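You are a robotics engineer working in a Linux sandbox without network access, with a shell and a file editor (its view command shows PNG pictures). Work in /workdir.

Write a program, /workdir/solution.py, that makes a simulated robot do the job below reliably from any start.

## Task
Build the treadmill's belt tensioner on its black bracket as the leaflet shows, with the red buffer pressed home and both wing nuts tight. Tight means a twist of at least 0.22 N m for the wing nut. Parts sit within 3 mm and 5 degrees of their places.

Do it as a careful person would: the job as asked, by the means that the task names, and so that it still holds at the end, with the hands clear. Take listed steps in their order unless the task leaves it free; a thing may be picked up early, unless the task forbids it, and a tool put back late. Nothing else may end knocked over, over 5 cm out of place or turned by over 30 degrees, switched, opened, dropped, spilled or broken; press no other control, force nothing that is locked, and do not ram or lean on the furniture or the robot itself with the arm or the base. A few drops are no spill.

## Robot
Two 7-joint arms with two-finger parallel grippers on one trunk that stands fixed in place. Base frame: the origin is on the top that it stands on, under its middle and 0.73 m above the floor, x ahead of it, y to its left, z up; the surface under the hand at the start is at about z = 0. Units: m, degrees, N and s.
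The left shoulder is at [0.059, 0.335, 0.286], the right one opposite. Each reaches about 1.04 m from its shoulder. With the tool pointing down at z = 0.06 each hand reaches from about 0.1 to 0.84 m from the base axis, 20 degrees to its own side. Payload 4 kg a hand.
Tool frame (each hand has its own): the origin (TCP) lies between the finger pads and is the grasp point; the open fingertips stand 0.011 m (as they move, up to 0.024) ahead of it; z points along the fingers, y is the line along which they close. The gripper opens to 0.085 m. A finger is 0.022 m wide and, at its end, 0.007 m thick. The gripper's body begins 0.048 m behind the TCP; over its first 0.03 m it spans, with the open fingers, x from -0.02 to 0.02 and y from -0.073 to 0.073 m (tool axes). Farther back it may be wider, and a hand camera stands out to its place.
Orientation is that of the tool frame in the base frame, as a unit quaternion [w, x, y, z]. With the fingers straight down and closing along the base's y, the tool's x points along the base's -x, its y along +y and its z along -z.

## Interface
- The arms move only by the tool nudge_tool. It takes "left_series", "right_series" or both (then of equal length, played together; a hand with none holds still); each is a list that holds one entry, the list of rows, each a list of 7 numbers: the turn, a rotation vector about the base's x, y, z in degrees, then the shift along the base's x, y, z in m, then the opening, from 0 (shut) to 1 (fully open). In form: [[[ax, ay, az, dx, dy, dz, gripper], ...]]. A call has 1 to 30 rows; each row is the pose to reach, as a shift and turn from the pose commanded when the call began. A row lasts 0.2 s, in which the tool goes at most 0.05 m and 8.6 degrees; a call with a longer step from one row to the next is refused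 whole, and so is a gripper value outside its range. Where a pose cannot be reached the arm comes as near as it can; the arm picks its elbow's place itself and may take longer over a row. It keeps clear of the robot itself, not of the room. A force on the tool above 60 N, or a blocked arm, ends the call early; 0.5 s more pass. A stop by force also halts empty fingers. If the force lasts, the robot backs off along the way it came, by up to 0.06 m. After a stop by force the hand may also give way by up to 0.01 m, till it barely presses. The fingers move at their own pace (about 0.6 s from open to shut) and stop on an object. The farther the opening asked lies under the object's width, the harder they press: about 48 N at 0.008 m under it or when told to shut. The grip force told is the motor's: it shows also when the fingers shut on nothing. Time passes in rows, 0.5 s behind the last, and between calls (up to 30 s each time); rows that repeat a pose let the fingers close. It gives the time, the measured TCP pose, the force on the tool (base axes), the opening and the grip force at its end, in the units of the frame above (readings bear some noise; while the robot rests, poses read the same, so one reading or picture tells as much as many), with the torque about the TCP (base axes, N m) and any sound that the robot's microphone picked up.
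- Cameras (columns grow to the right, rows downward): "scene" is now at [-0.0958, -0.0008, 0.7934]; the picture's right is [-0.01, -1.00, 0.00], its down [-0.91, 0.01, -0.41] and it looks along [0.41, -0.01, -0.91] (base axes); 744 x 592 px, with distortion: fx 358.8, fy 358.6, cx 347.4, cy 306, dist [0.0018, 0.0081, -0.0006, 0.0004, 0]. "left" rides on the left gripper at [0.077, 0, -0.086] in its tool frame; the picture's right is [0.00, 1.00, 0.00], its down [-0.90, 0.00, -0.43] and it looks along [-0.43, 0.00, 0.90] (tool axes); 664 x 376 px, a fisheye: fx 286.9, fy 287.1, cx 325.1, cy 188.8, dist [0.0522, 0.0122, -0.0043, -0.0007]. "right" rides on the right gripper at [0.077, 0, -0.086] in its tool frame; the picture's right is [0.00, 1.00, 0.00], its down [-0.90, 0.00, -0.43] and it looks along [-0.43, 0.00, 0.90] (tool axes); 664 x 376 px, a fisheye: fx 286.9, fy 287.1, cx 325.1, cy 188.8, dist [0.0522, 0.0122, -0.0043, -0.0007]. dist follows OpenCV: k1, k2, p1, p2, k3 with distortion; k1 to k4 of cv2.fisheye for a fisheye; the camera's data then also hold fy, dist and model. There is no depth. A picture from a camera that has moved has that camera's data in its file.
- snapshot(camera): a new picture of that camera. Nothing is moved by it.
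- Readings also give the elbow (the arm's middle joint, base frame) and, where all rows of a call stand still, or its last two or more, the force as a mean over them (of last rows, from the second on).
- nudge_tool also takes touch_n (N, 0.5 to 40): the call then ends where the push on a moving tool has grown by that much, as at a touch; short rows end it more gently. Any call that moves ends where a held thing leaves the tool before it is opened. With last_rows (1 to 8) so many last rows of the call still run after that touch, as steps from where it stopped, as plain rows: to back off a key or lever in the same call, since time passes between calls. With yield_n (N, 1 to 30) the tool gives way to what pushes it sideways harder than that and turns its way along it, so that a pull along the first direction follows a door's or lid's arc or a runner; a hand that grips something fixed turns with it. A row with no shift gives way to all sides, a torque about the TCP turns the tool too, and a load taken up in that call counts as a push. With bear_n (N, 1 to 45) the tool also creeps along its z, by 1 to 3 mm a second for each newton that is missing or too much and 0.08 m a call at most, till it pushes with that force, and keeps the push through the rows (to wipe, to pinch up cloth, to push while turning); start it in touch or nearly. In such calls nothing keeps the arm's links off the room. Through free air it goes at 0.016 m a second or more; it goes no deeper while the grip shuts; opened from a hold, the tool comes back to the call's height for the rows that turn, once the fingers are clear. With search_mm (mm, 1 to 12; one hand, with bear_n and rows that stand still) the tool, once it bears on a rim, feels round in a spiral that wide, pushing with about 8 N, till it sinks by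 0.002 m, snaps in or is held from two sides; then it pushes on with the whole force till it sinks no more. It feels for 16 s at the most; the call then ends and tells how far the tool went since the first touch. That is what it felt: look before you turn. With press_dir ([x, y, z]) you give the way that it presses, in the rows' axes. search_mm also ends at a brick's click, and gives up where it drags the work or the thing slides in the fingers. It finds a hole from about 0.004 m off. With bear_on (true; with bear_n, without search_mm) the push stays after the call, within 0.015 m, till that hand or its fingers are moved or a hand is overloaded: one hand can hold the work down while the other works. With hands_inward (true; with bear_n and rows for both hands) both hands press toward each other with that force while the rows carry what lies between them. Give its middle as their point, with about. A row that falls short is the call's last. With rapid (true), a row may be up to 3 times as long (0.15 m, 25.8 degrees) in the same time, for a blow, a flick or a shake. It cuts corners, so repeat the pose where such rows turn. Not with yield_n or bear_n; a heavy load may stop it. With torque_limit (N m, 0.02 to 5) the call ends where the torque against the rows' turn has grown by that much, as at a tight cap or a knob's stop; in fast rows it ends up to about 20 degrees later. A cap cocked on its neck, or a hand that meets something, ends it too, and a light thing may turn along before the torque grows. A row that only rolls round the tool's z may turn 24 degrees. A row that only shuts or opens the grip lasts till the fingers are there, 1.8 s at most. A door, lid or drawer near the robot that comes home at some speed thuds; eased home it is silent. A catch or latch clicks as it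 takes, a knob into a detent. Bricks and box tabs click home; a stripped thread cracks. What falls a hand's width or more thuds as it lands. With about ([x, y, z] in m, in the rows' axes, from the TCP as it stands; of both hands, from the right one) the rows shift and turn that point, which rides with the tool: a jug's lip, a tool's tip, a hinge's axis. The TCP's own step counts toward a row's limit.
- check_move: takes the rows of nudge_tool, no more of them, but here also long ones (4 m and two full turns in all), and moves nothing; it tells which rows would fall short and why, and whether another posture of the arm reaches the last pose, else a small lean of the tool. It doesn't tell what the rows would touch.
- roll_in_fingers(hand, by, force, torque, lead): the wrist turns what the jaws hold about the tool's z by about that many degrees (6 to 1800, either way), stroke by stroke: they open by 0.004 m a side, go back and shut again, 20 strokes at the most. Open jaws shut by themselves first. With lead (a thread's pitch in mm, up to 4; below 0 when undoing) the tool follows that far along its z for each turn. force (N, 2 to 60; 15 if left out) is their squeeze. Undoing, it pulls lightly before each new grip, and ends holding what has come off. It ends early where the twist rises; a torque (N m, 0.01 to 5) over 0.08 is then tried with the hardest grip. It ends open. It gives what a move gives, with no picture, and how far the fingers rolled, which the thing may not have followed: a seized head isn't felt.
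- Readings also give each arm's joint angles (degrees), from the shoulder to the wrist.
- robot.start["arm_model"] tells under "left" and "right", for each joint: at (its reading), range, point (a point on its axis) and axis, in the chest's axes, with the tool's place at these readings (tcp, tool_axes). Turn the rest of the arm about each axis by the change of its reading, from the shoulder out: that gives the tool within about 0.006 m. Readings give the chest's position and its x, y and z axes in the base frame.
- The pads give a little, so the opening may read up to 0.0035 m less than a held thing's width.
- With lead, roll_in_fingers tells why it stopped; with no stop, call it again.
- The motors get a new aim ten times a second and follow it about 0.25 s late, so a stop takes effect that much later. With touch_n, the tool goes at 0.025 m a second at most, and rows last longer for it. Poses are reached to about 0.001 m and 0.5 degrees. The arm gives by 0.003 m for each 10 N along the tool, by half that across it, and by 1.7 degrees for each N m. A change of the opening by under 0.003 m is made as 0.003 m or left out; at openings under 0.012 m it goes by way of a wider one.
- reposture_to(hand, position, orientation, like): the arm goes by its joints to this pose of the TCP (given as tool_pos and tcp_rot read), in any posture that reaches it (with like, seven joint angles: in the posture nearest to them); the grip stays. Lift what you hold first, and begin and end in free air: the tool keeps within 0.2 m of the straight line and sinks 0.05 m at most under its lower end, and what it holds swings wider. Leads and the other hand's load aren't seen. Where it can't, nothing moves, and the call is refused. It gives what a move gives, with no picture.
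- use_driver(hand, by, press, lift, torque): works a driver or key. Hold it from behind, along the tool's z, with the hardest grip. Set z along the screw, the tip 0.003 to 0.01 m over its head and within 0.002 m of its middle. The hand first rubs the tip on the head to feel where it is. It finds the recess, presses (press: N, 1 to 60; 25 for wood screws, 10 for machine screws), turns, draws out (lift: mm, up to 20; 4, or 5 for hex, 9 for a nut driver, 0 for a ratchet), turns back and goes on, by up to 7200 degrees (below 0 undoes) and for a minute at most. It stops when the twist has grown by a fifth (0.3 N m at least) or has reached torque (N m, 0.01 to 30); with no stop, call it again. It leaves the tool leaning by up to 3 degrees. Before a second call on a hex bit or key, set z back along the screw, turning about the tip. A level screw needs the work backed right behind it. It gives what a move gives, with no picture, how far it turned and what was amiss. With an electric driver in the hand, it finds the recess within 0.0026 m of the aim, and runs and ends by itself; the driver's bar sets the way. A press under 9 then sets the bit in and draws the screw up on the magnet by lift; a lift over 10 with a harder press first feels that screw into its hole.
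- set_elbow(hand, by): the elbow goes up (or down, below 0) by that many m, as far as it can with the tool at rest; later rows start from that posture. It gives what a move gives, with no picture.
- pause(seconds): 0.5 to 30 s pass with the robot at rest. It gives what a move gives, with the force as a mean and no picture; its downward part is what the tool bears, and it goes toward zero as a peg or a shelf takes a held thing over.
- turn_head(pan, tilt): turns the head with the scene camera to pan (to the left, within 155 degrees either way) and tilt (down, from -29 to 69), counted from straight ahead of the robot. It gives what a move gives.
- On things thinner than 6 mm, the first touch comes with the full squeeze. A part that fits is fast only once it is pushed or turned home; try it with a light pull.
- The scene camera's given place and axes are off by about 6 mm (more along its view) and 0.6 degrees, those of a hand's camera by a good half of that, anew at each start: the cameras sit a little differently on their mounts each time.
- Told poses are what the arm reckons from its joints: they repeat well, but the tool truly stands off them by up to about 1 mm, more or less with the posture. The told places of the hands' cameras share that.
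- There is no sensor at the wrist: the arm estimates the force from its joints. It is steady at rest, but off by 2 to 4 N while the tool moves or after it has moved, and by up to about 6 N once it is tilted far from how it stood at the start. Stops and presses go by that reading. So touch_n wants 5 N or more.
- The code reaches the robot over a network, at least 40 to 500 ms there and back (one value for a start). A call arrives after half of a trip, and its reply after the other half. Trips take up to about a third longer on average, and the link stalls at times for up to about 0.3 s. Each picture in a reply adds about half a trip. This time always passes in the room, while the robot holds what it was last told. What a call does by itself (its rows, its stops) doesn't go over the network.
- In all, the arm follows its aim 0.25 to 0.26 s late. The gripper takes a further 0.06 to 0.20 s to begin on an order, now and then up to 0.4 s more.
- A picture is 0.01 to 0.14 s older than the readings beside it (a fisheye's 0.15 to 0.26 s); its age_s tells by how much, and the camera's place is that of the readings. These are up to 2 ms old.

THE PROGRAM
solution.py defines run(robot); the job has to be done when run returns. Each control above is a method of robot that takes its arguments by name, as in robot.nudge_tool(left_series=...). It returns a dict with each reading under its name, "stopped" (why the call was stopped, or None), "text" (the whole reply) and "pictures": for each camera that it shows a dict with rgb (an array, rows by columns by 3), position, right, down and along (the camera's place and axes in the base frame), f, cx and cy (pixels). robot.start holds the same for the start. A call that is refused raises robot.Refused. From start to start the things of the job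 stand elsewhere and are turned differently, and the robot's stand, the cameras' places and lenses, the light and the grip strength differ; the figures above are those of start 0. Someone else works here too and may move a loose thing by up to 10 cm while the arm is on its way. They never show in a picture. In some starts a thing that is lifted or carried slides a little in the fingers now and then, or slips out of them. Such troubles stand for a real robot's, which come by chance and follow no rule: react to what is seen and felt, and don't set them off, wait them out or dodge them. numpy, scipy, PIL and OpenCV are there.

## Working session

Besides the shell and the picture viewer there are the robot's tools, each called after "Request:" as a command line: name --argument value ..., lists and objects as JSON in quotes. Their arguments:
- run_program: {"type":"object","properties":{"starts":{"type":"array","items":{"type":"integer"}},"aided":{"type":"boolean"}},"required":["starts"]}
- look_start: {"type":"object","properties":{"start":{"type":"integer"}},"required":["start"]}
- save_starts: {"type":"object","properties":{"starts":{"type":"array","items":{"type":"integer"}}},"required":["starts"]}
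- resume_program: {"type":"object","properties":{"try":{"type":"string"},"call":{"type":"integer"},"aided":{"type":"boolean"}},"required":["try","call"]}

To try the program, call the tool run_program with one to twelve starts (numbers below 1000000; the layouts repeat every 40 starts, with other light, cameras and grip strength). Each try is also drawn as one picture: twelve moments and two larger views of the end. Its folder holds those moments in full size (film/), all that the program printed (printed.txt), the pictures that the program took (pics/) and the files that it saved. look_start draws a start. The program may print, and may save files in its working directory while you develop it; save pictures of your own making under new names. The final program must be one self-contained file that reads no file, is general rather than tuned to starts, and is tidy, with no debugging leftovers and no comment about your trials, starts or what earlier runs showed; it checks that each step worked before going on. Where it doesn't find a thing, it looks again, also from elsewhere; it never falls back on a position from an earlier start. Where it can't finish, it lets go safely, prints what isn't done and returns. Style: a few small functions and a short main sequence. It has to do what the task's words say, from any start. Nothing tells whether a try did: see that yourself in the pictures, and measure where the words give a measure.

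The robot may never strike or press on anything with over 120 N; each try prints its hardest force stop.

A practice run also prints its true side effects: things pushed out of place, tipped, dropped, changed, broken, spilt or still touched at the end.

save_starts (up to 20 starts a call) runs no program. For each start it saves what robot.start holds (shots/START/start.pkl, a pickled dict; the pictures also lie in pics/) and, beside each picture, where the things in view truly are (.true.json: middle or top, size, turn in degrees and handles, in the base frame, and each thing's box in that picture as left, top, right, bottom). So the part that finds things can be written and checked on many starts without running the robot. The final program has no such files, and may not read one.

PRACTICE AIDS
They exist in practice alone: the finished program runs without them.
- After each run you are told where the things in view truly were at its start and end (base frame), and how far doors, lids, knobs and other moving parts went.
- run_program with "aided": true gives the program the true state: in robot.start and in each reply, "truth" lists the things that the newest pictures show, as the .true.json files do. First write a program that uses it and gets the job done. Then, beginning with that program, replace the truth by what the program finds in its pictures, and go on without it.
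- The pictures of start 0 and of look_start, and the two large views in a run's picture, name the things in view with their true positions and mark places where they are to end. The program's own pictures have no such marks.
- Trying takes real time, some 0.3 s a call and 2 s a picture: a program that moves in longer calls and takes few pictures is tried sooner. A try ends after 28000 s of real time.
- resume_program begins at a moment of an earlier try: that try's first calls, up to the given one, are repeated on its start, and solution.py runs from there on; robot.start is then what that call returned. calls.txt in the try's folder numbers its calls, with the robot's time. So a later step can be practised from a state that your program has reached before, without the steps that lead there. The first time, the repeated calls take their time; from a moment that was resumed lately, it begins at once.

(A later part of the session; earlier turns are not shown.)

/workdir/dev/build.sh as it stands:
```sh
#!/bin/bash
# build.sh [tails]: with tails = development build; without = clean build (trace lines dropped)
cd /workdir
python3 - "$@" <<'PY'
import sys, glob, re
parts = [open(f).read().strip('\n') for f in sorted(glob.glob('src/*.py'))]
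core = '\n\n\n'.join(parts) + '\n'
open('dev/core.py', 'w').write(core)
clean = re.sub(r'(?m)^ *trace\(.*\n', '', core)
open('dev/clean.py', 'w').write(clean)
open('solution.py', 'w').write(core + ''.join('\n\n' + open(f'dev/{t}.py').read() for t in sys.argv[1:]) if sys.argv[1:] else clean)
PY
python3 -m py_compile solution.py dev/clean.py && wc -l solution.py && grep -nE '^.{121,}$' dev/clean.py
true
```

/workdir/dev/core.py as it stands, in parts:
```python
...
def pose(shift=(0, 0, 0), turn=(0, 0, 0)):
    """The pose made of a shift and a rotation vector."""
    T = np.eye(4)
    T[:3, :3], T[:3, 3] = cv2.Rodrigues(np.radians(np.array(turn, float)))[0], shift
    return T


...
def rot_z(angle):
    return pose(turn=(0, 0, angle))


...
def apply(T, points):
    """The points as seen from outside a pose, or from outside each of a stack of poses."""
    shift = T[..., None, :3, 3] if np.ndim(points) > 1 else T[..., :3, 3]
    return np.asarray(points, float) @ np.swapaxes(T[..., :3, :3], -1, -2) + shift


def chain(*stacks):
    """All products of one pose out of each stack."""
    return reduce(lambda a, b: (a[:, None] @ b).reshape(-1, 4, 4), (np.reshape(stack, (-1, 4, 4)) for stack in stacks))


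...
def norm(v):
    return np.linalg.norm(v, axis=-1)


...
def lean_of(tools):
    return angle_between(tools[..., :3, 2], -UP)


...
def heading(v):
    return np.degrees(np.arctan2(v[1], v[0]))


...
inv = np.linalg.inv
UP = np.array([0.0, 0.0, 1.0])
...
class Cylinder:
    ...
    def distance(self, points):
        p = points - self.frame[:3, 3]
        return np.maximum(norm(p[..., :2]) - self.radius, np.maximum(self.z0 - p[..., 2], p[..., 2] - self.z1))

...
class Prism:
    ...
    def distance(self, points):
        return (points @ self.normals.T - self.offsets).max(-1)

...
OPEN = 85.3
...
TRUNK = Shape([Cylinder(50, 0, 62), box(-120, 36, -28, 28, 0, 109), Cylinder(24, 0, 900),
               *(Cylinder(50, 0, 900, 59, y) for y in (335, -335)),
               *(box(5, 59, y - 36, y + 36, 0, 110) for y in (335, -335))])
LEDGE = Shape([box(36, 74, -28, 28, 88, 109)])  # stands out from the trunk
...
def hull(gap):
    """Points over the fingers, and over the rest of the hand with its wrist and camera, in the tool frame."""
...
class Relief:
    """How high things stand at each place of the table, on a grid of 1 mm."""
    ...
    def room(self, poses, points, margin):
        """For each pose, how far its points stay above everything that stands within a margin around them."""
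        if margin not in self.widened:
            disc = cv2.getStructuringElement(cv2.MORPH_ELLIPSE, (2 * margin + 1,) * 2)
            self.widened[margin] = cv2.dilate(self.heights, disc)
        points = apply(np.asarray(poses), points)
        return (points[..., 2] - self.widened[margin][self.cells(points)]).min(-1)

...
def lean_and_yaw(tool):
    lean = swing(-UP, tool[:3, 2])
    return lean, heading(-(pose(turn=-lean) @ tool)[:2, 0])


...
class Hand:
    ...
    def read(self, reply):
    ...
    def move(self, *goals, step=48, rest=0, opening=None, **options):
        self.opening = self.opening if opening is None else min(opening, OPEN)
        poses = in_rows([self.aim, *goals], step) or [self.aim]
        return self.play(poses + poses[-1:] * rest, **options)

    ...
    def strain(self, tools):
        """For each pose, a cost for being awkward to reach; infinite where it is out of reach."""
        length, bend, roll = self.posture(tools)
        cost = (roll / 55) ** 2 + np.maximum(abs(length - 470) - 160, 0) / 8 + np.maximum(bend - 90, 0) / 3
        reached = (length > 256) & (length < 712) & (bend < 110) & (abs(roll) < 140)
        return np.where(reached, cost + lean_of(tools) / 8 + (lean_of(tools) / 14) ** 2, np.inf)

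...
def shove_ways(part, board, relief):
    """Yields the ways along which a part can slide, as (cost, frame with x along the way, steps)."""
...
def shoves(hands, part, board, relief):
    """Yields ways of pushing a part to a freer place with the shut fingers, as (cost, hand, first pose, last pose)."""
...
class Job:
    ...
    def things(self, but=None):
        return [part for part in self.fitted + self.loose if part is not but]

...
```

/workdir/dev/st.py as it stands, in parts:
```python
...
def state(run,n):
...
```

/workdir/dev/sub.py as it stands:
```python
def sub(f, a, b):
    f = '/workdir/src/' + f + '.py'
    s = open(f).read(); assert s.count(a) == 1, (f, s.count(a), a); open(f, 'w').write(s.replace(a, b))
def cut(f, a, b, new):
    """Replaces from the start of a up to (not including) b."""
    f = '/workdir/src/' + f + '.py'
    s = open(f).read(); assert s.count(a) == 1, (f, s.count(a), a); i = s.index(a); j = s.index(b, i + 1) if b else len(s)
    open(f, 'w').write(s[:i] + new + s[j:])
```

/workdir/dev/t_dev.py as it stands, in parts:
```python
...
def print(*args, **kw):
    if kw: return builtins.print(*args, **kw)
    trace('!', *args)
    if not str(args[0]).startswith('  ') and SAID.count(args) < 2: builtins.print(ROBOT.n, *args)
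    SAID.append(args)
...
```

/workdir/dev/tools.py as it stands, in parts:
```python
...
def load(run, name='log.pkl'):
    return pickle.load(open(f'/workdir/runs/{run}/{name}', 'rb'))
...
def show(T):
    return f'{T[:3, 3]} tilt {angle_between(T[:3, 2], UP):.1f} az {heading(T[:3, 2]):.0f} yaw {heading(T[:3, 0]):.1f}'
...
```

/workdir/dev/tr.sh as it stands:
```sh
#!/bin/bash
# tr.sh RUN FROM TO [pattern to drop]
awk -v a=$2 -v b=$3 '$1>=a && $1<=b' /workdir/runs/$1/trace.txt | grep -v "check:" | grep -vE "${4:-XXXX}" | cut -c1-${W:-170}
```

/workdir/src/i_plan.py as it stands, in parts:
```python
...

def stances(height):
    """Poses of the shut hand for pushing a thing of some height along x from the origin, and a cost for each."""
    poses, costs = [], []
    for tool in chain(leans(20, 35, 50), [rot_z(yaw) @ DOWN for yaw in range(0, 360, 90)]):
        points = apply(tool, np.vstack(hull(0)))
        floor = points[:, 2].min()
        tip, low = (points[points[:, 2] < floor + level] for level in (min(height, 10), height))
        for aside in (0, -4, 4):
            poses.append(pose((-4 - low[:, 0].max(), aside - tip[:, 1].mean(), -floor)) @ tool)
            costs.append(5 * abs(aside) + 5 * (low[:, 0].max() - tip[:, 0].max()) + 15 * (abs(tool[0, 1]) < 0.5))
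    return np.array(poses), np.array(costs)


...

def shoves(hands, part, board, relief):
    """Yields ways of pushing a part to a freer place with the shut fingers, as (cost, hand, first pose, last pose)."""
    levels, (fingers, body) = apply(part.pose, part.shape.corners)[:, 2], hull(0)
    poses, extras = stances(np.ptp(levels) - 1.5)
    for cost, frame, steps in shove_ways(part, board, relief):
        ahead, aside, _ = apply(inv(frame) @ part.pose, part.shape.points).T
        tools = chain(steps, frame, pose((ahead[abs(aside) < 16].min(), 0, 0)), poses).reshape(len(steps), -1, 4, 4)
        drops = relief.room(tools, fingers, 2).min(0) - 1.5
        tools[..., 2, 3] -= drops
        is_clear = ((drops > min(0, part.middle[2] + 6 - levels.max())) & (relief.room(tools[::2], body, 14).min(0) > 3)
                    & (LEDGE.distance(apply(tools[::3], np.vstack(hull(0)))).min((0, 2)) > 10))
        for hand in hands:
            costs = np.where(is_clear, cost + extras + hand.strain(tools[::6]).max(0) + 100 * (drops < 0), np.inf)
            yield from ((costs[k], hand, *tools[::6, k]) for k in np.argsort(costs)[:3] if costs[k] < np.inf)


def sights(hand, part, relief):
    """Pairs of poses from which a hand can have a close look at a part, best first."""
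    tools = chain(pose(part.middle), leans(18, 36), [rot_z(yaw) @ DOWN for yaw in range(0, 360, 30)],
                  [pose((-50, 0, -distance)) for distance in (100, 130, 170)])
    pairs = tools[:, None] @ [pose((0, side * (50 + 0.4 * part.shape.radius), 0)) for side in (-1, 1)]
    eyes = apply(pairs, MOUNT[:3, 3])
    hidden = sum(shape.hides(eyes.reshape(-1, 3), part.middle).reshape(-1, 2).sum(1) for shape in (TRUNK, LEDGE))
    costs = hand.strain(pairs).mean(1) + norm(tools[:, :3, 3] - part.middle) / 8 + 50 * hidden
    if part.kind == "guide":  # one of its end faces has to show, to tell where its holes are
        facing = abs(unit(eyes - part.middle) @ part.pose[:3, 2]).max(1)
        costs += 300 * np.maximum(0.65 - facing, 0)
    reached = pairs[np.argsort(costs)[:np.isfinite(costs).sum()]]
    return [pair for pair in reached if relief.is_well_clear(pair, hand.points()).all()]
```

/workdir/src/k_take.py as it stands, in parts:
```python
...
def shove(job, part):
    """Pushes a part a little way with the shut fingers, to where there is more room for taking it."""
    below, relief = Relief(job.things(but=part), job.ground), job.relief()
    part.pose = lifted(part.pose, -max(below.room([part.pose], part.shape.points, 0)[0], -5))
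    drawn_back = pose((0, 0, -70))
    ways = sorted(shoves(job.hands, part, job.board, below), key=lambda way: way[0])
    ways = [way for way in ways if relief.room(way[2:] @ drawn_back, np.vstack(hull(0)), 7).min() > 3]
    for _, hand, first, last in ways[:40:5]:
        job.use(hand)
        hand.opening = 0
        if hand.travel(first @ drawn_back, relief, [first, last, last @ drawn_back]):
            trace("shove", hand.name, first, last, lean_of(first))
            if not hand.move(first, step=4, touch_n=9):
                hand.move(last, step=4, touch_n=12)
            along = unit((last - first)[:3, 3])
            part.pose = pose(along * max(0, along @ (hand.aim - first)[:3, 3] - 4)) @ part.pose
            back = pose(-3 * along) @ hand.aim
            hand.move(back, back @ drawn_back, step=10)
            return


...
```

Request:
resume_program --try "029_start330" --call 539 --aided true

```text
start 330: the program ran to its end; ended at 958 s after 245 calls; force stops 0; side effects: none; picture: runs/031_start330/film.png
truly, at the start (base frame, m): pivot bush middle [0.108, 0.058, 0.011], turned -82.0 degrees; swing arm middle [0.226, 0.22, 0.05], turned -54.0 degrees; thick washer middle [0.33, 0.15, 0.019], turned -90.0 degrees; axle spacer middle [0.118, -0.02, 0.006], turned -161.0 degrees; ball bearing middle [0.17, -0.22, 0.022], turned -90.0 degrees; idler pulley middle [0.249, -0.187, 0.023], turned 113.0 degrees; ball bearing middle [0.335, -0.22, 0.022], turned -90.0 degrees; thick washer middle [0.33, -0.145, 0.019], turned -90.0 degrees; belt guide middle [0.023, -0.202, 0.031], turned -168.0 degrees; stop buffer middle [0.135, 0.252, 0.021], turned -45.0 degrees; wing nut middle [0.352, 0.093, 0.017], turned -164.0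 degrees; wing nut middle [0.343, -0.095, 0.017], turned -36.0 degrees; tensioner leaflet middle [0.55, 0.2, 0.133], turned -90.0 degrees; peg tin middle [0.56, -0.21, 0.02], turned -90.0 degrees; peg middle [0.54, -0.3, 0.008], turned -6.0 degrees; tensioner parts board middle [0.285, 0.0, 0.011], turned -90.0 degrees
truly, at the end (base frame, m): swing arm middle [0.201, 0.008, 0.062], turned -90.0 degrees; thick washer middle [0.033, -0.057, 0.002], turned -151.0 degrees; idler pulley middle [0.201, -0.039, 0.063], turned 109.0 degrees; ball bearing middle [0.201, -0.04, 0.073], turned -92.0 degrees; thick washer middle [0.201, 0.055, 0.041], turned -47.0 degrees; belt guide middle [0.023, -0.202, 0.031], turned -168.0 degrees; stop buffer middle [0.201, 0.005, 0.029], turned 37.0 degrees; wing nut middle [0.201, 0.055, 0.053], turned -125.0 degrees; wing nut middle [0.341, -0.094, 0.017], turned -36.0 degrees; teal t-shirt middle [0.482, -0.678, 0.022], its own corners (two of the hem, then the upper outer ends) [[0.524, -0.698, 0.001], [0.489, -0.664, 0.022], [0.566, -0.745, 0.003], [0.514, -0.604, 0.001]], the middle of its top edge [0.382, -0.756, 0.004], 24% lying open; serviette middle [0.04, -0.773, 0.017], its own corners [[0.043, -0.704, 0.003], [-0.029, -0.76, 0.001], [0.02, -0.909, 0.001], [0.12, -0.77, 0.001]], 34% lying open
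243 231
245 Not done: washer, nut, guide
```

```bash
cd /workdir; dev/py - <<'E'
from tools import *
import re
out=pickle.load(open('/workdir/runs/031_start330/probe.pkl','rb'))
rows=[]
for h,b,T,n,text in out:
    m=re.search(r'row (\d+): ([^;]*); short by ([\d.]+) m and ([\d.]+)',text)
    loc=rot_z(-b)@T
    rows.append((h,b,round(lean_of(T)),round(heading(-loc[:2,2])) if lean_of(T)>1 else 0,round(lean_and_yaw(loc)[1]),n,(int(m[1]),m[2][-22:],float(m[3])*1000) if m else text[:40]))
for r in rows:
    if r[1]==-60 : print(r)
import collections
for b in(-100,0):
    print(b,sorted([(r[6][2],r[0][0],r[2],r[3],r[4]) for r in rows if r[1]==b and isinstance(r[6],tuple) and r[6][0]==r[5]+1])[:14],[r for r in rows if r[1]==b and not isinstance(r[6],tuple)])
E
```

```text
('right', -60, 0, 0, 0, 5, (5, '(1 is at the shoulder)', 108.0))
('right', -60, 0, 0, 90, 7, (7, '(1 is at the shoulder)', 108.0))
('right', -60, 0, 0, -90, 4, (4, '(1 is at the shoulder)', 108.0))
('right', -60, 20, -90, 0, 5, (4, '(1 is at the shoulder)', 35.0))
('right', -60, 20, -90, 90, 7, (6, '(1 is at the shoulder)', 28.0))
('right', -60, 20, -90, -90, 5, (4, '(1 is at the shoulder)', 36.0))
('right', -60, 20, 45, 0, 5, (5, '(1 is at the shoulder)', 97.0))
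('right', -60, 20, 45, 90, 7, (7, '(1 is at the shoulder)', 94.0))
('right', -60, 20, 45, 180, 4, (4, '(1 is at the shoulder)', 89.0))
('right', -60, 20, 45, -90, 4, (4, '(1 is at the shoulder)', 97.0))
('right', -60, 20, 90, 0, 5, (6, " meet the robot's body", 7.0))
('right', -60, 20, 90, 90, 7, (8, " meet the robot's body", 34.0))
('right', -60, 20, 90, -90, 3, (4, " meet the robot's body", 34.0))
('right', -60, 35, -90, 0, 5, (4, '(1 is at the shoulder)', 70.0))
('right', -60, 35, -90, 90, 7, (5, '(1 is at the shoulder)', 22.0))
('right', -60, 35, -90, -90, 5, (4, '(1 is at the shoulder)', 77.0))
('right', -60, 35, 45, 0, 5, (6, " meet the robot's body", 7.0))
('right', -60, 35, 45, 180, 4, (5, " meet the robot's body", 7.0))
('right', -60, 35, 45, -90, 4, (5, " meet the robot's body", 9.0))
('right', -60, 35, 90, 0, 5, (6, " meet the robot's body", 7.0))
('right', -60, 35, 90, 90, 7, (8, " meet the robot's body", 24.0))
('right', -60, 35, 90, 180, 4, (5, " meet the robot's body", 7.0))
('right', -60, 35, 90, -90, 3, (4, " meet the robot's body", 24.0))
('right', -60, 50, -90, 0, 6, (4, '(1 is at the shoulder)', 20.0))
('right', -60, 50, -90, 90, 7, (5, '(1 is at the shoulder)', 34.0))
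('right', -60, 50, -90, -90, 6, (4, '(1 is at the shoulder)', 37.0))
('right', -60, 50, 45, 0, 5, (6, " meet the robot's body", 9.0))
('right', -60, 50, 45, 180, 4, (5, " meet the robot's body", 9.0))
('right', -60, 50, 45, -90, 4, (5, " meet the robot's body", 10.0))
('right', -60, 50, 90, 0, 5, (6, " meet the robot's body", 7.0))
('right', -60, 50, 90, 90, 7, (8, " meet the robot's body", 26.0))
('right', -60, 50, 90, 180, 4, (5, " meet the robot's body", 7.0))
('right', -60, 50, 90, -90, 4, (5, " meet the robot's body", 26.0))
('left', -60, 0, 0, 90, 6, (7, " meet the robot's body", 35.0))
('left', -60, 0, 0, 180, 4, (5, " meet the robot's body", 12.0))
('left', -60, 0, 0, -90, 4, (5, " meet the robot's body", 35.0))
('left', -60, 20, -90, 0, 7, (8, " meet the robot's body", 44.0))
('left', -60, 20, -90, 90, 6, (7, " meet the robot's body", 34.0))
('left', -60, 20, -90, 180, 5, (6, " meet the robot's body", 9.0))
('left', -60, 20, -90, -90, 5, (6, " meet the robot's body", 34.0))
('left', -60, 20, -45, 90, 6, (5, 'uld meet the other arm', 21.0))
('left', -60, 20, -45, 180, 5, (4, 'uld meet the other arm', 17.0))
('left', -60, 20, -45, -90, 5, (5, 'uld meet the other arm', 73.0))
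('left', -60, 20, 0, 90, 6, (5, 'uld meet the other arm', 8.0))
('left', -60, 20, 0, 180, 4, (5, " meet the robot's body", 6.0))
('left', -60, 20, 0, -90, 4, (5, " meet the robot's body", 7.0))
('left', -60, 20, 45, 90, 6, (7, " meet the robot's body", 14.0))
('left', -60, 20, 45, 180, 4, (5, " meet the robot's body", 6.0))
('left', -60, 20, 45, -90, 4, (5, " meet the robot's body", 14.0))
('left', -60, 20, 90, 90, 6, (7, " meet the robot's body", 34.0))
('left', -60, 20, 90, 180, 4, (5, " meet the robot's body", 7.0))
('left', -60, 20, 90, -90, 3, (4, " meet the robot's body", 34.0))
('left', -60, 35, -90, 0, 7, (8, " meet the robot's body", 7.0))
('left', -60, 35, -90, 90, 6, (7, " meet the robot's body", 24.0))
('left', -60, 35, -90, 180, 5, (4, 'uld meet the other arm', 3.0))
('left', -60, 35, -90, -90, 5, (6, " meet the robot's body", 30.0))
('left', -60, 35, -45, 90, 6, (5, 'uld meet the other arm', 40.0))
('left', -60, 35, -45, -180, 5, (4, 'uld meet the other arm', 34.0))
('left', -60, 35, -45, -90, 5, (4, 'uld meet the other arm', 30.0))
('left', -60, 35, 0, 90, 6, (5, 'uld meet the other arm', 15.0))
('left', -60, 35, 0, 180, 5, (4, 'uld meet the other arm', 5.0))
('left', -60, 35, 0, -90, 5, (4, 'uld meet the other arm', 8.0))
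('left', -60, 35, 45, 90, 6, (7, " meet the robot's body", 9.0))
('left', -60, 35, 45, 180, 4, (5, " meet the robot's body", 7.0))
('left', -60, 35, 45, -90, 4, (5, " meet the robot's body", 9.0))
('left', -60, 35, 90, 90, 6, (7, " meet the robot's body", 24.0))
('left', -60, 35, 90, 180, 4, (5, " meet the robot's body", 8.0))
('left', -60, 35, 90, -90, 3, (4, " meet the robot's body", 24.0))
('left', -60, 50, -90, 0, 7, (8, " meet the robot's body", 7.0))
('left', -60, 50, -90, 90, 6, (7, " meet the robot's body", 26.0))
('left', -60, 50, -90, 180, 6, (5, 'uld meet the other arm', 13.0))
('left', -60, 50, -90, -90, 6, (7, " meet the robot's body", 26.0))
('left', -60, 50, -45, 90, 6, (4, 'uld meet the other arm', 4.0))
('left', -60, 50, -45, 180, 6, (4, 'uld meet the other arm', 4.0))
('left', -60, 50, -45, -90, 6, (5, 'uld meet the other arm', 67.0))
('left', -60, 50, 0, 90, 6, (5, '(1 is at the shoulder)', 18.0))
('left', -60, 50, 0, 180, 5, (4, '(1 is at the shoulder)', 17.0))
('left', -60, 50, 0, -90, 5, (4, '(1 is at the shoulder)', 16.0))
('left', -60, 50, 45, 90, 6, (7, " meet the robot's body", 10.0))
('left', -60, 50, 45, 180, 4, (5, " meet the robot's body", 9.0))
('left', -60, 50, 45, -90, 4, (5, " meet the robot's body", 10.0))
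('left', -60, 50, 90, 90, 6, (7, " meet the robot's body", 26.0))
('left', -60, 50, 90, 180, 4, (5, " meet the robot's body", 8.0))
('left', -60, 50, 90, -90, 4, (5, " meet the robot's body", 26.0))
-100 [(6.0, 'l', 20, -45, 180), (6.0, 'l', 20, 0, 180), (7.0, 'l', 20, 0, -90), (7.0, 'l', 20, 0, 90), (7.0, 'l', 20, 90, 180), (7.0, 'l', 35, -45, 180), (7.0, 'r', 35, -90, 0), (7.0, 'r', 35, -45, 0), (7.0, 'r', 50, -90, 0), (7.0, 'r', 50, -90, 180), (8.0, 'l', 50, -90, 180), (9.0, 'l', 35, -45, -90), (9.0, 'l', 35, -45, 90), (9.0, 'l', 35, 0, 90)] []
0 [(6.0, 'l', 20, -45, 180), (6.0, 'l', 20, 0, 0), (6.0, 'l', 20, 0, 180), (6.0, 'l', 20, 45, 180), (6.0, 'r', 20, -45, 180), (6.0, 'r', 20, 0, 0), (6.0, 'r', 20, 0, 180), (6.0, 'r', 20, 45, 180), (7.0, 'l', 20, -90, 180), (7.0, 'l', 20, 0, 90), (7.0, 'l', 35, -90, 0), (7.0, 'l', 35, -90, 180), (7.0, 'l', 35, -45, 0), (7.0, 'l', 35, 0, 0)] []
```

```bash
cd /workdir; export OMP_NUM_THREADS=1; cat > dev/e64.py <<'E'
from tools import *
import re
out=pickle.load(open('/workdir/runs/031_start330/probe.pkl','rb'))
rows=[]
for h,b,T,n,text in out:
    m=re.search(r'row (\d+): ([^;]*); short by ([\d.]+) m and ([\d.]+)',text)
    if not m or int(m[1])!=n+1 or 'body' not in m[2]: continue
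    d=apply(rot_z(b),(1,0,0)); L=pose(d*float(m[3])*1000)@T; loc=rot_z(-b)@T
    ds=[round(float(min(s.distance(apply(L,P)).min() for s in (TRUNK,LEDGE)))) for P in (hull(0)[0],hull(0)[1],hull(OPEN)[0],hull(OPEN)[1])]
    rows.append((b,round(lean_of(T)),round(heading(-loc[:2,2])) if lean_of(T)>1 else 0,round(lean_and_yaw(loc)[1])%180,round(float(m[3])*1000),ds))
for r in sorted(set(map(str,rows))): print(r)
E
dev/py e64.py | column -c 200
```

```text
bash: column: command not found
```

```bash
cd /workdir; export OMP_NUM_THREADS=1; dev/py e64.py | tr -d ' ' | paste - - - - 
```

```text
(-100,0,0,0,16,[15,7,26,7])	(-100,0,0,90,35,[19,-3,-12,-5])	(-100,20,-45,0,6,[-1,1,14,12])	(-100,20,-45,90,11,[1,-6,-30,-20])
(-100,20,-45,90,12,[2,-3,-30,-19])	(-100,20,-90,0,29,[28,16,34,16])	(-100,20,-90,0,52,[51,-23,56,-23])	(-100,20,-90,90,34,[18,-10,-13,-10])
(-100,20,-90,90,40,[24,-4,-10,-4])	(-100,20,0,0,6,[-3,4,15,17])	(-100,20,0,90,7,[-1,1,-28,-15])	(-100,20,90,0,7,[6,-2,14,4])
(-100,20,90,90,34,[18,1,-13,-5])	(-100,35,-45,0,7,[-4,-12,11,-12])	(-100,35,-45,0,7,[-4,6,11,17])	(-100,35,-45,90,9,[1,1,-26,-14])
(-100,35,-45,90,9,[1,3,-26,-14])	(-100,35,-90,0,30,[29,12,31,12])	(-100,35,-90,0,7,[6,-27,10,-27])	(-100,35,-90,90,24,[8,-23,-22,-23])
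(-100,35,-90,90,38,[22,-9,-11,-9])	(-100,35,-90,90,40,[24,-7,-10,-7])	(-100,35,0,90,9,[-1,12,-19,4])	(-100,35,90,90,24,[8,-4,-22,-12])
(-100,50,-90,0,7,[6,-13,8,-13])	(-100,50,-90,0,7,[6,-26,8,-26])	(-100,50,-90,0,8,[7,-12,9,-12])	(-100,50,-90,90,26,[11,-23,-21,-23])
(-100,50,-90,90,40,[25,-9,-10,-9])	(-100,50,90,90,26,[11,-2,-21,-12])	(-60,0,0,0,12,[11,-3,17,-3])	(-60,0,0,90,35,[19,-3,-12,-6])
(-60,20,-90,0,44,[43,-20,28,-20])	(-60,20,-90,0,9,[8,0,-1,-8])	(-60,20,-90,90,34,[18,1,-13,-8])	(-60,20,0,0,6,[-3,4,17,12])
(-60,20,0,90,7,[-1,-1,-28,-14])	(-60,20,45,0,6,[-1,-3,15,-3])	(-60,20,45,90,14,[4,-8,-28,-17])	(-60,20,90,0,7,[6,-14,14,-14])
(-60,20,90,0,7,[6,-9,14,-9])	(-60,20,90,90,34,[18,-9,-13,-12])	(-60,35,-90,0,7,[6,-27,4,-27])	(-60,35,-90,90,24,[8,1,-22,-11])
(-60,35,-90,90,30,[14,6,-17,-6])	(-60,35,45,0,7,[-4,-12,11,-12])	(-60,35,45,0,7,[-4,2,11,2])	(-60,35,45,90,9,[1,-6,-26,-10])
(-60,35,90,0,7,[6,-14,10,-14])	(-60,35,90,0,7,[6,-8,10,-8])	(-60,35,90,0,8,[7,-8,11,-8])	(-60,35,90,90,24,[8,-6,-22,-18])
(-60,35,90,90,24,[8,-9,-22,-18])	(-60,50,-90,0,7,[6,-28,8,-28])	(-60,50,-90,90,26,[11,5,-21,-12])	(-60,50,45,0,9,[-4,10,6,10])
(-60,50,45,0,9,[-4,5,6,5])	(-60,50,45,90,10,[-2,-2,-21,-9])	(-60,50,90,0,7,[6,-7,8,-7])	(-60,50,90,0,7,[6,-9,8,-9])
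(-60,50,90,0,8,[7,-7,9,-7])	(-60,50,90,90,26,[11,-4,-21,-12])	(0,0,0,0,10,[9,-3,23,-3])	(0,0,0,0,49,[31,-17,35,-17])
(0,0,0,90,35,[19,-3,-12,-10])	(0,20,-45,0,11,[4,-22,19,-22])	(0,20,-45,0,13,[6,-20,20,-20])	(0,20,-45,0,6,[-1,-8,15,-8])
(0,20,-45,90,11,[1,-7,-30,-21])	(0,20,-45,90,11,[1,-8,-30,-21])	(0,20,-90,0,34,[23,-15,20,-15])	(0,20,-90,0,7,[6,-9,14,-9])
(0,20,-90,90,34,[18,-8,-13,-11])	(0,20,0,0,6,[-3,-22,16,-22])	(0,20,0,0,6,[-3,-7,16,-7])	(0,20,0,90,7,[-1,-9,-28,-20])
(0,20,0,90,8,[0,-9,-28,-19])	(0,20,45,0,11,[4,-22,19,-22])	(0,20,45,0,13,[6,-20,20,-20])	(0,20,45,0,6,[-1,-8,15,-8])
(0,20,45,90,11,[1,-7,-30,-21])	(0,20,45,90,11,[1,-8,-30,-21])	(0,20,90,0,34,[23,-15,20,-15])	(0,20,90,0,7,[6,-9,14,-9])
(0,20,90,90,34,[18,-8,-13,-11])	(0,35,-45,0,7,[-4,-12,11,-12])	(0,35,-45,0,8,[-3,-5,11,-5])	(0,35,-45,90,9,[1,-9,-26,-11])
(0,35,-90,0,7,[6,-10,3,-10])	(0,35,-90,0,7,[6,-14,3,-14])	(0,35,-90,90,24,[8,-10,-22,-21])	(0,35,0,0,7,[-6,-1,16,-1])
(0,35,0,0,8,[-5,0,17,0])	(0,35,0,0,8,[-5,1,17,1])	(0,35,0,90,9,[-1,-9,-19,-2])	(0,35,45,0,8,[-3,-11,11,-11])
(0,35,45,0,8,[-3,-5,11,-5])	(0,35,45,90,9,[1,-9,-26,-11])	(0,35,90,0,7,[6,-10,3,-10])	(0,35,90,0,7,[6,-14,3,-14])
(0,35,90,90,24,[8,-10,-22,-21])	(0,50,-45,0,9,[-4,4,6,4])	(0,50,-45,0,9,[-4,7,6,4])	(0,50,-45,90,10,[-2,-7,-21,-4])
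(0,50,-90,90,26,[11,-6,-21,-12])	(0,50,0,0,9,[-7,18,18,19])	(0,50,0,90,9,[-5,5,-12,-7])	(0,50,45,0,9,[-4,4,6,4])
(0,50,45,0,9,[-4,7,6,4])	(0,50,45,90,10,[-2,-7,-21,-4])	(0,50,90,0,7,[6,-9,-9,-9])	(0,50,90,90,26,[11,-6,-21,-12])
```

```bash
cd /workdir; export OMP_NUM_THREADS=1; cat > dev/e65.py <<'E'
from st import *
job,step,part=state('030_start330',37)
below, relief = Relief(job.things(but=part), job.ground), job.relief()
print(show(part.pose))
print([(round(c),round(heading(f[:2,0]))) for c,f,s in shove_ways(part,job.board,below)])
ways = sorted(shoves(job.hands, part, job.board, below), key=lambda way: way[0])
print(len(ways))
for c,h,a,b in ways:
    P=np.vstack(hull(0))
    print(round(c),h.name,a[:3,3].round(),'way',round(heading((b-a)[:2,3])),'lean',round(lean_of(a)),round(heading(-a[:2,2])),'yaw',round(lean_and_yaw(a)[1]),'trunk',TRUNK.distance(apply(a,hull(0)[0])).min().round(),'back',relief.room(np.array([a,b])@pose((0,0,-70)),P,7).min().round())
E
dev/py e65.py; sed -n 1,133p src/b_shapes.py | grep -n "def distance" -A12
```

```text
[ 32.37 -57.5   -0.  ] tilt 0.0 az -45 yaw 134.5
[(219, 0), (197, 0), (234, 20), (212, 20), (266, 40), (231, 40), (283, -160), (289, -160), (267, -140), (271, -140), (248, -120), (250, -120), (243, -100), (241, -100), (237, -80), (231, -80), (231, -60), (220, -60), (226, -40), (210, -40), (221, -20), (202, -20)]
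4
268 left [ 27. -75.  27.] way 20 lean 50 -25 yaw 20 trunk 8.0 back 46.0
290 left [ 27. -75.  27.] way 20 lean 50 -25 yaw 20 trunk 8.0 back 46.0
340 left [ 57. -63.  27.] way -160 lean 50 -25 yaw 20 trunk 13.0 back 46.0
345 left [ 57. -63.  27.] way -160 lean 50 -25 yaw 20 trunk 13.0 back 46.0
26:    def distance(self, points):
27-        p = points - self.frame[:3, 3]
28-        return np.maximum(norm(p[..., :2]) - self.radius, np.maximum(self.z0 - p[..., 2], p[..., 2] - self.z1))
29-
30-    def span(self, points, rays):
31-        """How far along the rays from the points the solid begins and ends."""
32-        p, square = points - self.frame[:3, 3], (rays[:, :2] ** 2).sum(1) + 1e-9
33-        nearest = -(p[:, :2] * rays[:, :2]).sum(1) / square
34-        half = np.sqrt(np.maximum(nearest ** 2 - ((p[:, :2] ** 2).sum(1) - self.radius ** 2) / square, 0))
35-        ends = np.sort([(z - p[:, 2]) / (rays[:, 2] + 1e-9) for z in (self.z0, self.z1)], 0)
36-        return np.maximum(nearest - half, ends[0]), np.minimum(nearest + half, ends[1])
37-
38-    def edges(self, eye, spacing):
--
61:    def distance(self, points):
62-        return (points @ self.normals.T - self.offsets).max(-1)
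63-
64-    def span(self, points, rays):
65-        slopes = rays @ self.normals.T + 1e-9
66-        crossings = (self.offsets - points @ self.normals.T) / slopes
67-        return np.where(slopes < 0, crossings, -1e9).max(1), np.where(slopes > 0, crossings, 1e9).min(1)
68-
69-    def edges(self, eye, spacing):
70-        if spacing not in self.lines:
71-            ends = [*zip(self.low, np.roll(self.low, -1, 0)), *zip(self.high, np.roll(self.high, -1, 0))]
72-            ends += zip(self.low, self.high) if len(self.low) == 4 else []
73-            self.lines[spacing] = joined([line(a, b, spacing) for a, b in ends])
--
90:    def distance(self, points):
91-        return np.min([solid.distance(points) for solid in self.solids], 0)
92-
93-    @cached_property
94-    def points(self):
95-        """Points spread through the whole shape."""
96-        lattice = np.array(list(product(*np.linspace(self.corners.min(0), self.corners.max(0), 12).T)))
97-        return np.vstack([self.corners[::2], lattice[self.distance(lattice) < 0.1]])
98-
99-    def hides(self, points, eye):
100-        """Which of the points cannot be seen from the eye."""
101-        rays = unit(eye - points)
102-        hollows, through = [bore.span(points, rays) for bore in self.bores], 0
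```

```bash
cd /workdir; export OMP_NUM_THREADS=1; cp -r src bak/src_ctx12a; dev/py - <<'E'
from sub import *
s=open('/workdir/src/i_plan.py').read()
a=s.index('def shoves('); b=s.index('def sights(')
s=s[:a]+'''def shoves(hands, part, board, relief, on_top):
    """Yields ways (cost, hand, first pose, last pose) of sliding a part, with shut fingers behind it or on its top."""
    levels, (fingers, body) = apply(part.pose, part.shape.corners)[:, 2] - part.middle[2], hull(0)
    poses, extras = stances(2 if on_top else np.ptp(levels) - 1.5)
    lowest, highest = (levels.max() - 2.5, levels.max() - 2) if on_top else (-np.inf, max(levels.max() - 6, 0))
    for cost, frame, steps in shove_ways(part, board, relief):
        points = apply(inv(frame) @ part.pose, part.shape.points)
        tops, middle = points[points[:, 2] > levels.max() - 2, :2], points[abs(points[:, 1]) < 16]
        spot = tops[np.argmax(tops[:, 0] - abs(tops[:, 1]))] if on_top else (middle[:, 0].min(), 0)
        tools = chain(steps, frame, pose((*spot, 0)), poses).reshape(len(steps), -1, 4, 4)
        rises = np.maximum(1.5 - relief.room(tools, fingers, 2).min(0), lowest)
        tools[..., 2, 3] += rises
        is_clear = (rises < highest) & (relief.room(tools[::2], body, 14).min(0) > 3)
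        tools, costs = tools[::3, is_clear], (cost + extras + 100 * (rises > 0 or on_top))[is_clear]
        yield from ()


'''+s[b:]
E
sed -n 85,133p src/b_shapes.py; cat dev/mm.py
```

```text
        self.solids, self.bores, self.marks, self.spacing, self.mirrors = solids, bores, marks, spacing, mirrors
        self.corners = np.vstack([solid.corners for solid in solids])
        self.middle = (self.corners.min(0) + self.corners.max(0)) / 2
        self.radius = norm(self.corners - self.middle).max()

    def distance(self, points):
        return np.min([solid.distance(points) for solid in self.solids], 0)

    @cached_property
    def points(self):
        """Points spread through the whole shape."""
        lattice = np.array(list(product(*np.linspace(self.corners.min(0), self.corners.max(0), 12).T)))
        return np.vstack([self.corners[::2], lattice[self.distance(lattice) < 0.1]])

    def hides(self, points, eye):
        """Which of the points cannot be seen from the eye."""
        rays = unit(eye - points)
        hollows, through = [bore.span(points, rays) for bore in self.bores], 0
        for solid in self.solids:
            begin, end = solid.span(points, rays)
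            begin, end = np.maximum(begin, 0), np.minimum(end, norm(eye - points))
            through = through + np.maximum(end - begin, 0)
            for a, b in hollows:
                through = through - np.maximum(np.minimum(end, b) - np.maximum(begin, a), 0)
        return through > 0.3

    def edges(self, eye):
        """The points of the edges that can be seen from the eye, and their tangents."""
        points, tangents = joined([solid.edges(eye, self.spacing) for solid in (*self.solids, *self.bores)]
                                  + [circle(radius, z, self.spacing) for radius, z in self.marks])
        keep = ~self.hides(points, eye)
        for bore in self.bores:
            keep &= bore.distance(points) > -0.1
        if self.mirrors and abs(unit(eye - self.middle)[2]) > 0.5:
            keep &= (points - self.middle)[:, 2] * np.sign((eye - self.middle)[2]) > self.middle[2] - 0.1
        return points[keep], tangents[keep]


class Group:
    """Placed shapes that move as one, taken in the frame of a pose."""

    def __init__(self, things, frame):
        self.members = [(shape, inv(frame) @ T) for shape, T in things]
        self.middle = self.members[0][0].middle

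    def edges(self, eye):
        points, tangents = joined([joined([shape.edges(apply(inv(T), eye))], T) for shape, T in self.members])
        keep = ~np.any([shape.hides(apply(inv(T), points), apply(inv(T), eye)) for shape, T in self.members], 0)
        return points[keep], tangents[keep]
"""Planner on parts that have rolled to the mast or an arm's foot: mm.py FIRST LAST"""
from mc import *
import mc
REAL=Shape([Cylinder(50,0,60),*(Cylinder(50,0,900,59,y) for y in (335,-335))])
def sample(seed):
    g=np.random.default_rng(seed)
    while True:
        run,kind,m=STATES[g.integers(len(STATES))]
        if kind in('arm','guide') or kind=='nut' and g.random()<.7: continue
        job=Job(R); job.board=m['board']; job.know_board(m['board']) if hasattr(job,'know_board') else setattr(job,'ground',Relief([(s,job.board) for s in (BOARD,PLATE,BEHIND)],job.ground))
        job.fitted=[Part(k,T) for k,T in m['fitted']]; job.loose=[Part(k,T) for k,T in m['loose']]
        step=job.steps_left()[0]; part=next(p for p in job.loose if p.kind==kind)
        real=Relief([(REAL,np.eye(4)),(BOARD,job.board),*job.things(but=part)])
        centre=[(0,0),(0,0),(59,335*np.sign(job.board[1,3]-55))][seed%3]
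        th=np.radians(g.uniform(-80,80)) if seed%3<2 else np.radians(-np.sign(centre[1])*g.uniform(0,100)); d=np.array([np.cos(th),np.sin(th)])
        rest=REST[kind][g.integers(len(REST[kind]))]
        if kind=='bearing': rest=rot_y(0)
        turn=rot_z(g.uniform(0,360))@rest; r=55
        at=lambda r: pose((*(centre+r*d),0))@resting(part.shape,turn,0)
        while REAL.distance(apply(at(r),part.shape.points)*(1,1,0)+(0,0,20)).min()<0: r+=1
        gap=g.uniform(0,30); T=at(r+gap)
        if real.room([T],part.shape.points,0)[0]<-0.5: continue
        part.pose=tidied(kind,T,[]); return job,step,part,gap
if __name__=='__main__':
    for seed in map(int,sys.argv[2].split(',')) if sys.argv[1]=='list' else range(int(sys.argv[1]),int(sys.argv[2])):
        job,step,part,gap=sample(seed); m=part.middle.round(); tilt=angle_between(part.pose[:3,2],UP); t=time.time()
        ok,log=mc.solve(job,step,part)
        print(seed,'ok  ' if ok else 'FAIL',part.kind,f'tilt {tilt:.0f} gap {gap:.0f}',m,'board',job.board[:2,3].round(),log,f'{time.time()-t:.0f}s',flush=True)
```

```bash
cd /workdir; export OMP_NUM_THREADS=1; python3 - <<'E'
s=open('/workdir/src/i_plan.py').read()
a=s.index('def shoves('); b=s.index('def sights(')
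s=s[:a]+'''def contact(points, on_top):
    """Where the fingertips go to slide a thing along x: low behind it, or else pressed on its top."""
    if on_top:
        tops = points[points[:, 2] > points[:, 2].max() - 1.5]
        return tops[np.argmax(tops[:, 0] - abs(tops[:, 1]))] - 2.5 * UP
    return points[abs(points[:, 1]) < 16, 0].min(), 0, points[:, 2].min()


def shoves(hands, part, board, relief):
    """Yields ways of sliding a part to a freer place with the shut fingers, as (cost, hand, first pose, last pose)."""
    height, (fingers, body) = np.ptp(apply(part.pose, part.shape.corners)[:, 2]), hull(0)
    for on_top, (cost, frame, steps) in product((False, True), shove_ways(part, board, relief)):
        poses, extras = stances(2 if on_top else height - 1.5)
        spot = contact(apply(inv(frame) @ part.pose, part.shape.points), on_top)
        tools = chain(steps, frame, pose(spot), poses).reshape(len(steps), -1, 4, 4)
        rises = np.maximum(1.5 - relief.room(tools, fingers, 2).min(0), 0)
        tools[..., 2, 3] += rises
        highest = 0.5 if on_top else max(height - 6, height / 2)
        keep = (rises < highest) & (relief.room(tools[::2], body, 14).min(0) > 3)
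        tools, costs = tools[::3, keep], (cost + extras + 70 * on_top + 100 * (rises > height / 2))[keep]
        gaps = np.minimum(TRUNK.distance(apply(tools, fingers)).min((0, 2)),
                          LEDGE.distance(apply(tools, np.vstack([fingers, body]))).min((0, 2)))
        costs += np.where(gaps > 7, 8 * np.maximum(20 - gaps, 0), np.inf)
        for hand in hands:
            totals = costs + hand.strain(tools).max(0)
            yield from ((totals[k], hand, *tools[::2, k]) for k in np.argsort(totals)[:3] if totals[k] < np.inf)


'''+s[b:]
s=s.replace('def stances(height):','@cache\ndef stances(height):')
open('/workdir/src/i_plan.py','w').write(s)
s=open('/workdir/src/k_take.py').read()
s=s.replace('"""Pushes a part a little way with the shut fingers, to where there is more room for taking it."""','"""Slides a part a little way with the shut fingers, to where there is more room for taking it."""')
s=s.replace('ways[:40:5]','ways[:60:4]')
s=s.replace('''            if not hand.move(first, step=4, touch_n=9):
                hand.move(last, step=4, touch_n=12)
''','''            hand.move(first, step=4, touch_n=8)
            if norm((hand.aim - first)[:3, 3]) < 6:
                hand.move(last + hand.aim - first, step=4, touch_n=14)
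''')
open('/workdir/src/k_take.py','w').write(s)
E
grep -n "last + hand.aim" -B8 -A8 src/k_take.py; dev/build.sh t_log t_dev t_res; time dev/py e65.py | head -24
```

```text
37-    ways = [way for way in ways if relief.room(way[2:] @ drawn_back, np.vstack(hull(0)), 7).min() > 3]
38-    for _, hand, first, last in ways[:60:4]:
39-        job.use(hand)
40-        hand.opening = 0
41-        if hand.travel(first @ drawn_back, relief, [first, last, last @ drawn_back]):
42-            trace("shove", hand.name, first, last, lean_of(first))
43-            hand.move(first, step=4, touch_n=8)
44-            if norm((hand.aim - first)[:3, 3]) < 6:
45:                hand.move(last + hand.aim - first, step=4, touch_n=14)
46-            along = unit((last - first)[:3, 3])
47-            part.pose = pose(along * max(0, along @ (hand.aim - first)[:3, 3] - 4)) @ part.pose
48-            back = pose(-3 * along) @ hand.aim
49-            hand.move(back, back @ drawn_back, step=10)
50-            return
51-
52-
53-def grip(job, hand, part, hold):
1780 solution.py
[ 32.37 -57.5   -0.  ] tilt 0.0 az -45 yaw 134.5
[(219, 0), (197, 0), (234, 20), (212, 20), (266, 40), (231, 40), (283, -160), (289, -160), (267, -140), (271, -140), (248, -120), (250, -120), (243, -100), (241, -100), (237, -80), (231, -80), (231, -60), (220, -60), (226, -40), (210, -40), (221, -20), (202, -20)]
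23
367 left [ 27. -75.  27.] way 20 lean 50 -25 yaw 20 trunk 8.0 back 46.0
374 left [ 42. -77.  23.] way -60 lean 50 -60 yaw -150 trunk 14.0 back 46.0
378 left [ 39. -71.  26.] way -60 lean 35 -60 yaw -150 trunk 11.0 back 59.0
382 left [ 42. -77.  23.] way -60 lean 50 -60 yaw -150 trunk 14.0 back 46.0
389 left [ 27. -75.  27.] way 20 lean 50 -25 yaw 20 trunk 8.0 back 46.0
390 left [ 39. -71.  26.] way -60 lean 35 -60 yaw -150 trunk 11.0 back 59.0
394 left [ 45. -75.  23.] way -60 lean 50 -60 yaw -150 trunk 14.0 back 46.0
399 left [ 42. -72.  27.] way -80 lean 50 -35 yaw 10 trunk 10.0 back 46.0
402 left [ 45. -75.  23.] way -60 lean 50 -60 yaw -150 trunk 14.0 back 46.0
405 left [ 42. -72.  27.] way -80 lean 50 -35 yaw 10 trunk 10.0 back 46.0
412 left [ 45. -71.  27.] way -80 lean 50 -35 yaw 10 trunk 11.0 back 46.0
413 left [ 47. -64.  26.] way -40 lean 35 -40 yaw 50 trunk 7.0 back 59.0
418 left [ 45. -71.  27.] way -80 lean 50 -35 yaw 10 trunk 11.0 back 46.0
419 left [ 47. -70.  25.] way -40 lean 50 -40 yaw -40 trunk 8.0 back 43.0
426 left [ 38. -72.  27.] way -80 lean 50 -35 yaw 10 trunk 10.0 back 46.0
429 left [ 47. -64.  26.] way -40 lean 35 -40 yaw 50 trunk 7.0 back 59.0
430 left [ 45. -73.  25.] way -40 lean 50 -40 yaw -40 trunk 9.0 back 45.0
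432 left [ 38. -72.  27.] way -80 lean 50 -35 yaw 10 trunk 10.0 back 46.0
435 left [ 47. -70.  25.] way -40 lean 50 -40 yaw -40 trunk 8.0 back 46.0
438 left [ 57. -63.  27.] way -160 lean 50 -25 yaw 20 trunk 13.0 back 46.0
441 left [ 57. -63.  27.] way -160 lean 50 -25 yaw 20 trunk 13.0 back 46.0
real	0m2.575s
user	0m2.096s
sys	0m0.419s
```

```bash
cd /workdir; export OMP_NUM_THREADS=1; sed -i 's/ways\[:60:4\]/ways[:30]/' src/k_take.py; dev/build.sh t_log t_dev t_res
```

```text
1780 solution.py
```

Request:
resume_program --try "029_start330" --call 539 --aided true

```text
start 330: the program ran to its end; ended at 1785 s after 691 calls; force stops 0; side effects: none; picture: runs/032_start330/film.png
truly, at the start (base frame, m): pivot bush middle [0.108, 0.058, 0.011], turned -82.0 degrees; swing arm middle [0.226, 0.22, 0.05], turned -54.0 degrees; thick washer middle [0.33, 0.15, 0.019], turned -90.0 degrees; axle spacer middle [0.118, -0.02, 0.006], turned -161.0 degrees; ball bearing middle [0.17, -0.22, 0.022], turned -90.0 degrees; idler pulley middle [0.249, -0.187, 0.023], turned 113.0 degrees; ball bearing middle [0.335, -0.22, 0.022], turned -90.0 degrees; thick washer middle [0.33, -0.145, 0.019], turned -90.0 degrees; belt guide middle [0.023, -0.202, 0.031], turned -168.0 degrees; stop buffer middle [0.135, 0.252, 0.021], turned -45.0 degrees; wing nut middle [0.352, 0.093, 0.017], turned -164.0 degrees; wing nut middle [0.343, -0.095, 0.017], turned -36.0 degrees; tensioner leaflet middle [0.55, 0.2, 0.133], turned -90.0 degrees; peg tin middle [0.56, -0.21, 0.02], turned -90.0 degrees; peg middle [0.54, -0.3, 0.008], turned -6.0 degrees; tensioner parts board middle [0.285, 0.0, 0.011], turned -90.0 degrees
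truly, at the end (base frame, m): swing arm middle [0.201, 0.008, 0.062], turned -90.0 degrees; thick washer middle [0.033, -0.057, 0.002], turned -151.0 degrees; idler pulley middle [0.201, -0.039, 0.063], turned 109.0 degrees; ball bearing middle [0.201, -0.04, 0.073], turned -92.0 degrees; thick washer middle [0.201, 0.055, 0.041], turned -47.0 degrees; belt guide middle [0.023, -0.202, 0.031], turned -168.0 degrees; stop buffer middle [0.201, 0.005, 0.029], turned 37.0 degrees; wing nut middle [0.201, 0.055, 0.053], turned -125.0 degrees; wing nut middle [0.341, -0.094, 0.017], turned -36.0 degrees; teal t-shirt middle [0.482, -0.678, 0.022], its own corners (two of the hem, then the upper outer ends) [[0.524, -0.698, 0.001], [0.489, -0.664, 0.022], [0.566, -0.745, 0.003], [0.514, -0.604, 0.001]], the middle of its top edge [0.382, -0.756, 0.004], 24% lying open; serviette middle [0.04, -0.773, 0.017], its own corners [[0.043, -0.704, 0.003], [-0.029, -0.76, 0.001], [0.02, -0.909, 0.001], [0.12, -0.77, 0.001]], 34% lying open
49 washer: the washer could not be taken as it lay
92 washer: the washer is no longer where it was
147 washer: the washer could not be taken as it lay
189 washer: the washer is no longer where it was
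656 washer: what looked like a washer is a wing nut
689 washer: what looked like a washer is a wing nut
691 Not done: washer, nut, guide
```

```bash
cd /workdir; W=200 dev/tr.sh 032_start330 0 140 'aside|peck|stroke' | head -40; grep -c check: runs/032_start330/trace.txt; tail -1 runs/032_start330/trace.txt
```

```text
30 938s survey <200.4,55.1,17.0 0.0,-0.0,-90.0> guide [  24. -201.   31.] washer [ 35. -57.   2.] nut [341. -94.  17.]
30 938s fetch washer
37 965s inspect right washer <34.5,-56.8,-0.0 -0.0,-0.0,-62.7> <32.4,-57.4,-0.0 0.0,-0.0,157.8> 0.92
46 983s shove left <42.5,-76.3,23.2 -126.4,-33.9,15.8> <65.0,-115.2,23.2 -126.4,-33.9,15.8> 50.00
49 993s ! washer: the washer could not be taken as it lay
49 993s fetch washer
92 1019s inspect right washer <52.9,-92.9,0.0 0.0,-0.0,138.3> <44.4,-97.3,5.3 -0.0,-0.0,21.3> 0.09
92 1019s ! washer: the washer is no longer where it was
118 1053s survey <200.4,55.1,17.0 0.0,-0.0,-90.0> guide [  24. -201.   31.] washer [ 35. -57.   2.] nut [342. -93.  17.]
118 1053s fetch washer
125 1078s inspect right washer <34.6,-56.7,-0.0 -0.0,-0.0,-2.9> <32.5,-57.6,-0.0 0.0,-0.0,149.6> 0.92
270
691 1785s end real 1103.41 cpu 188.58
```

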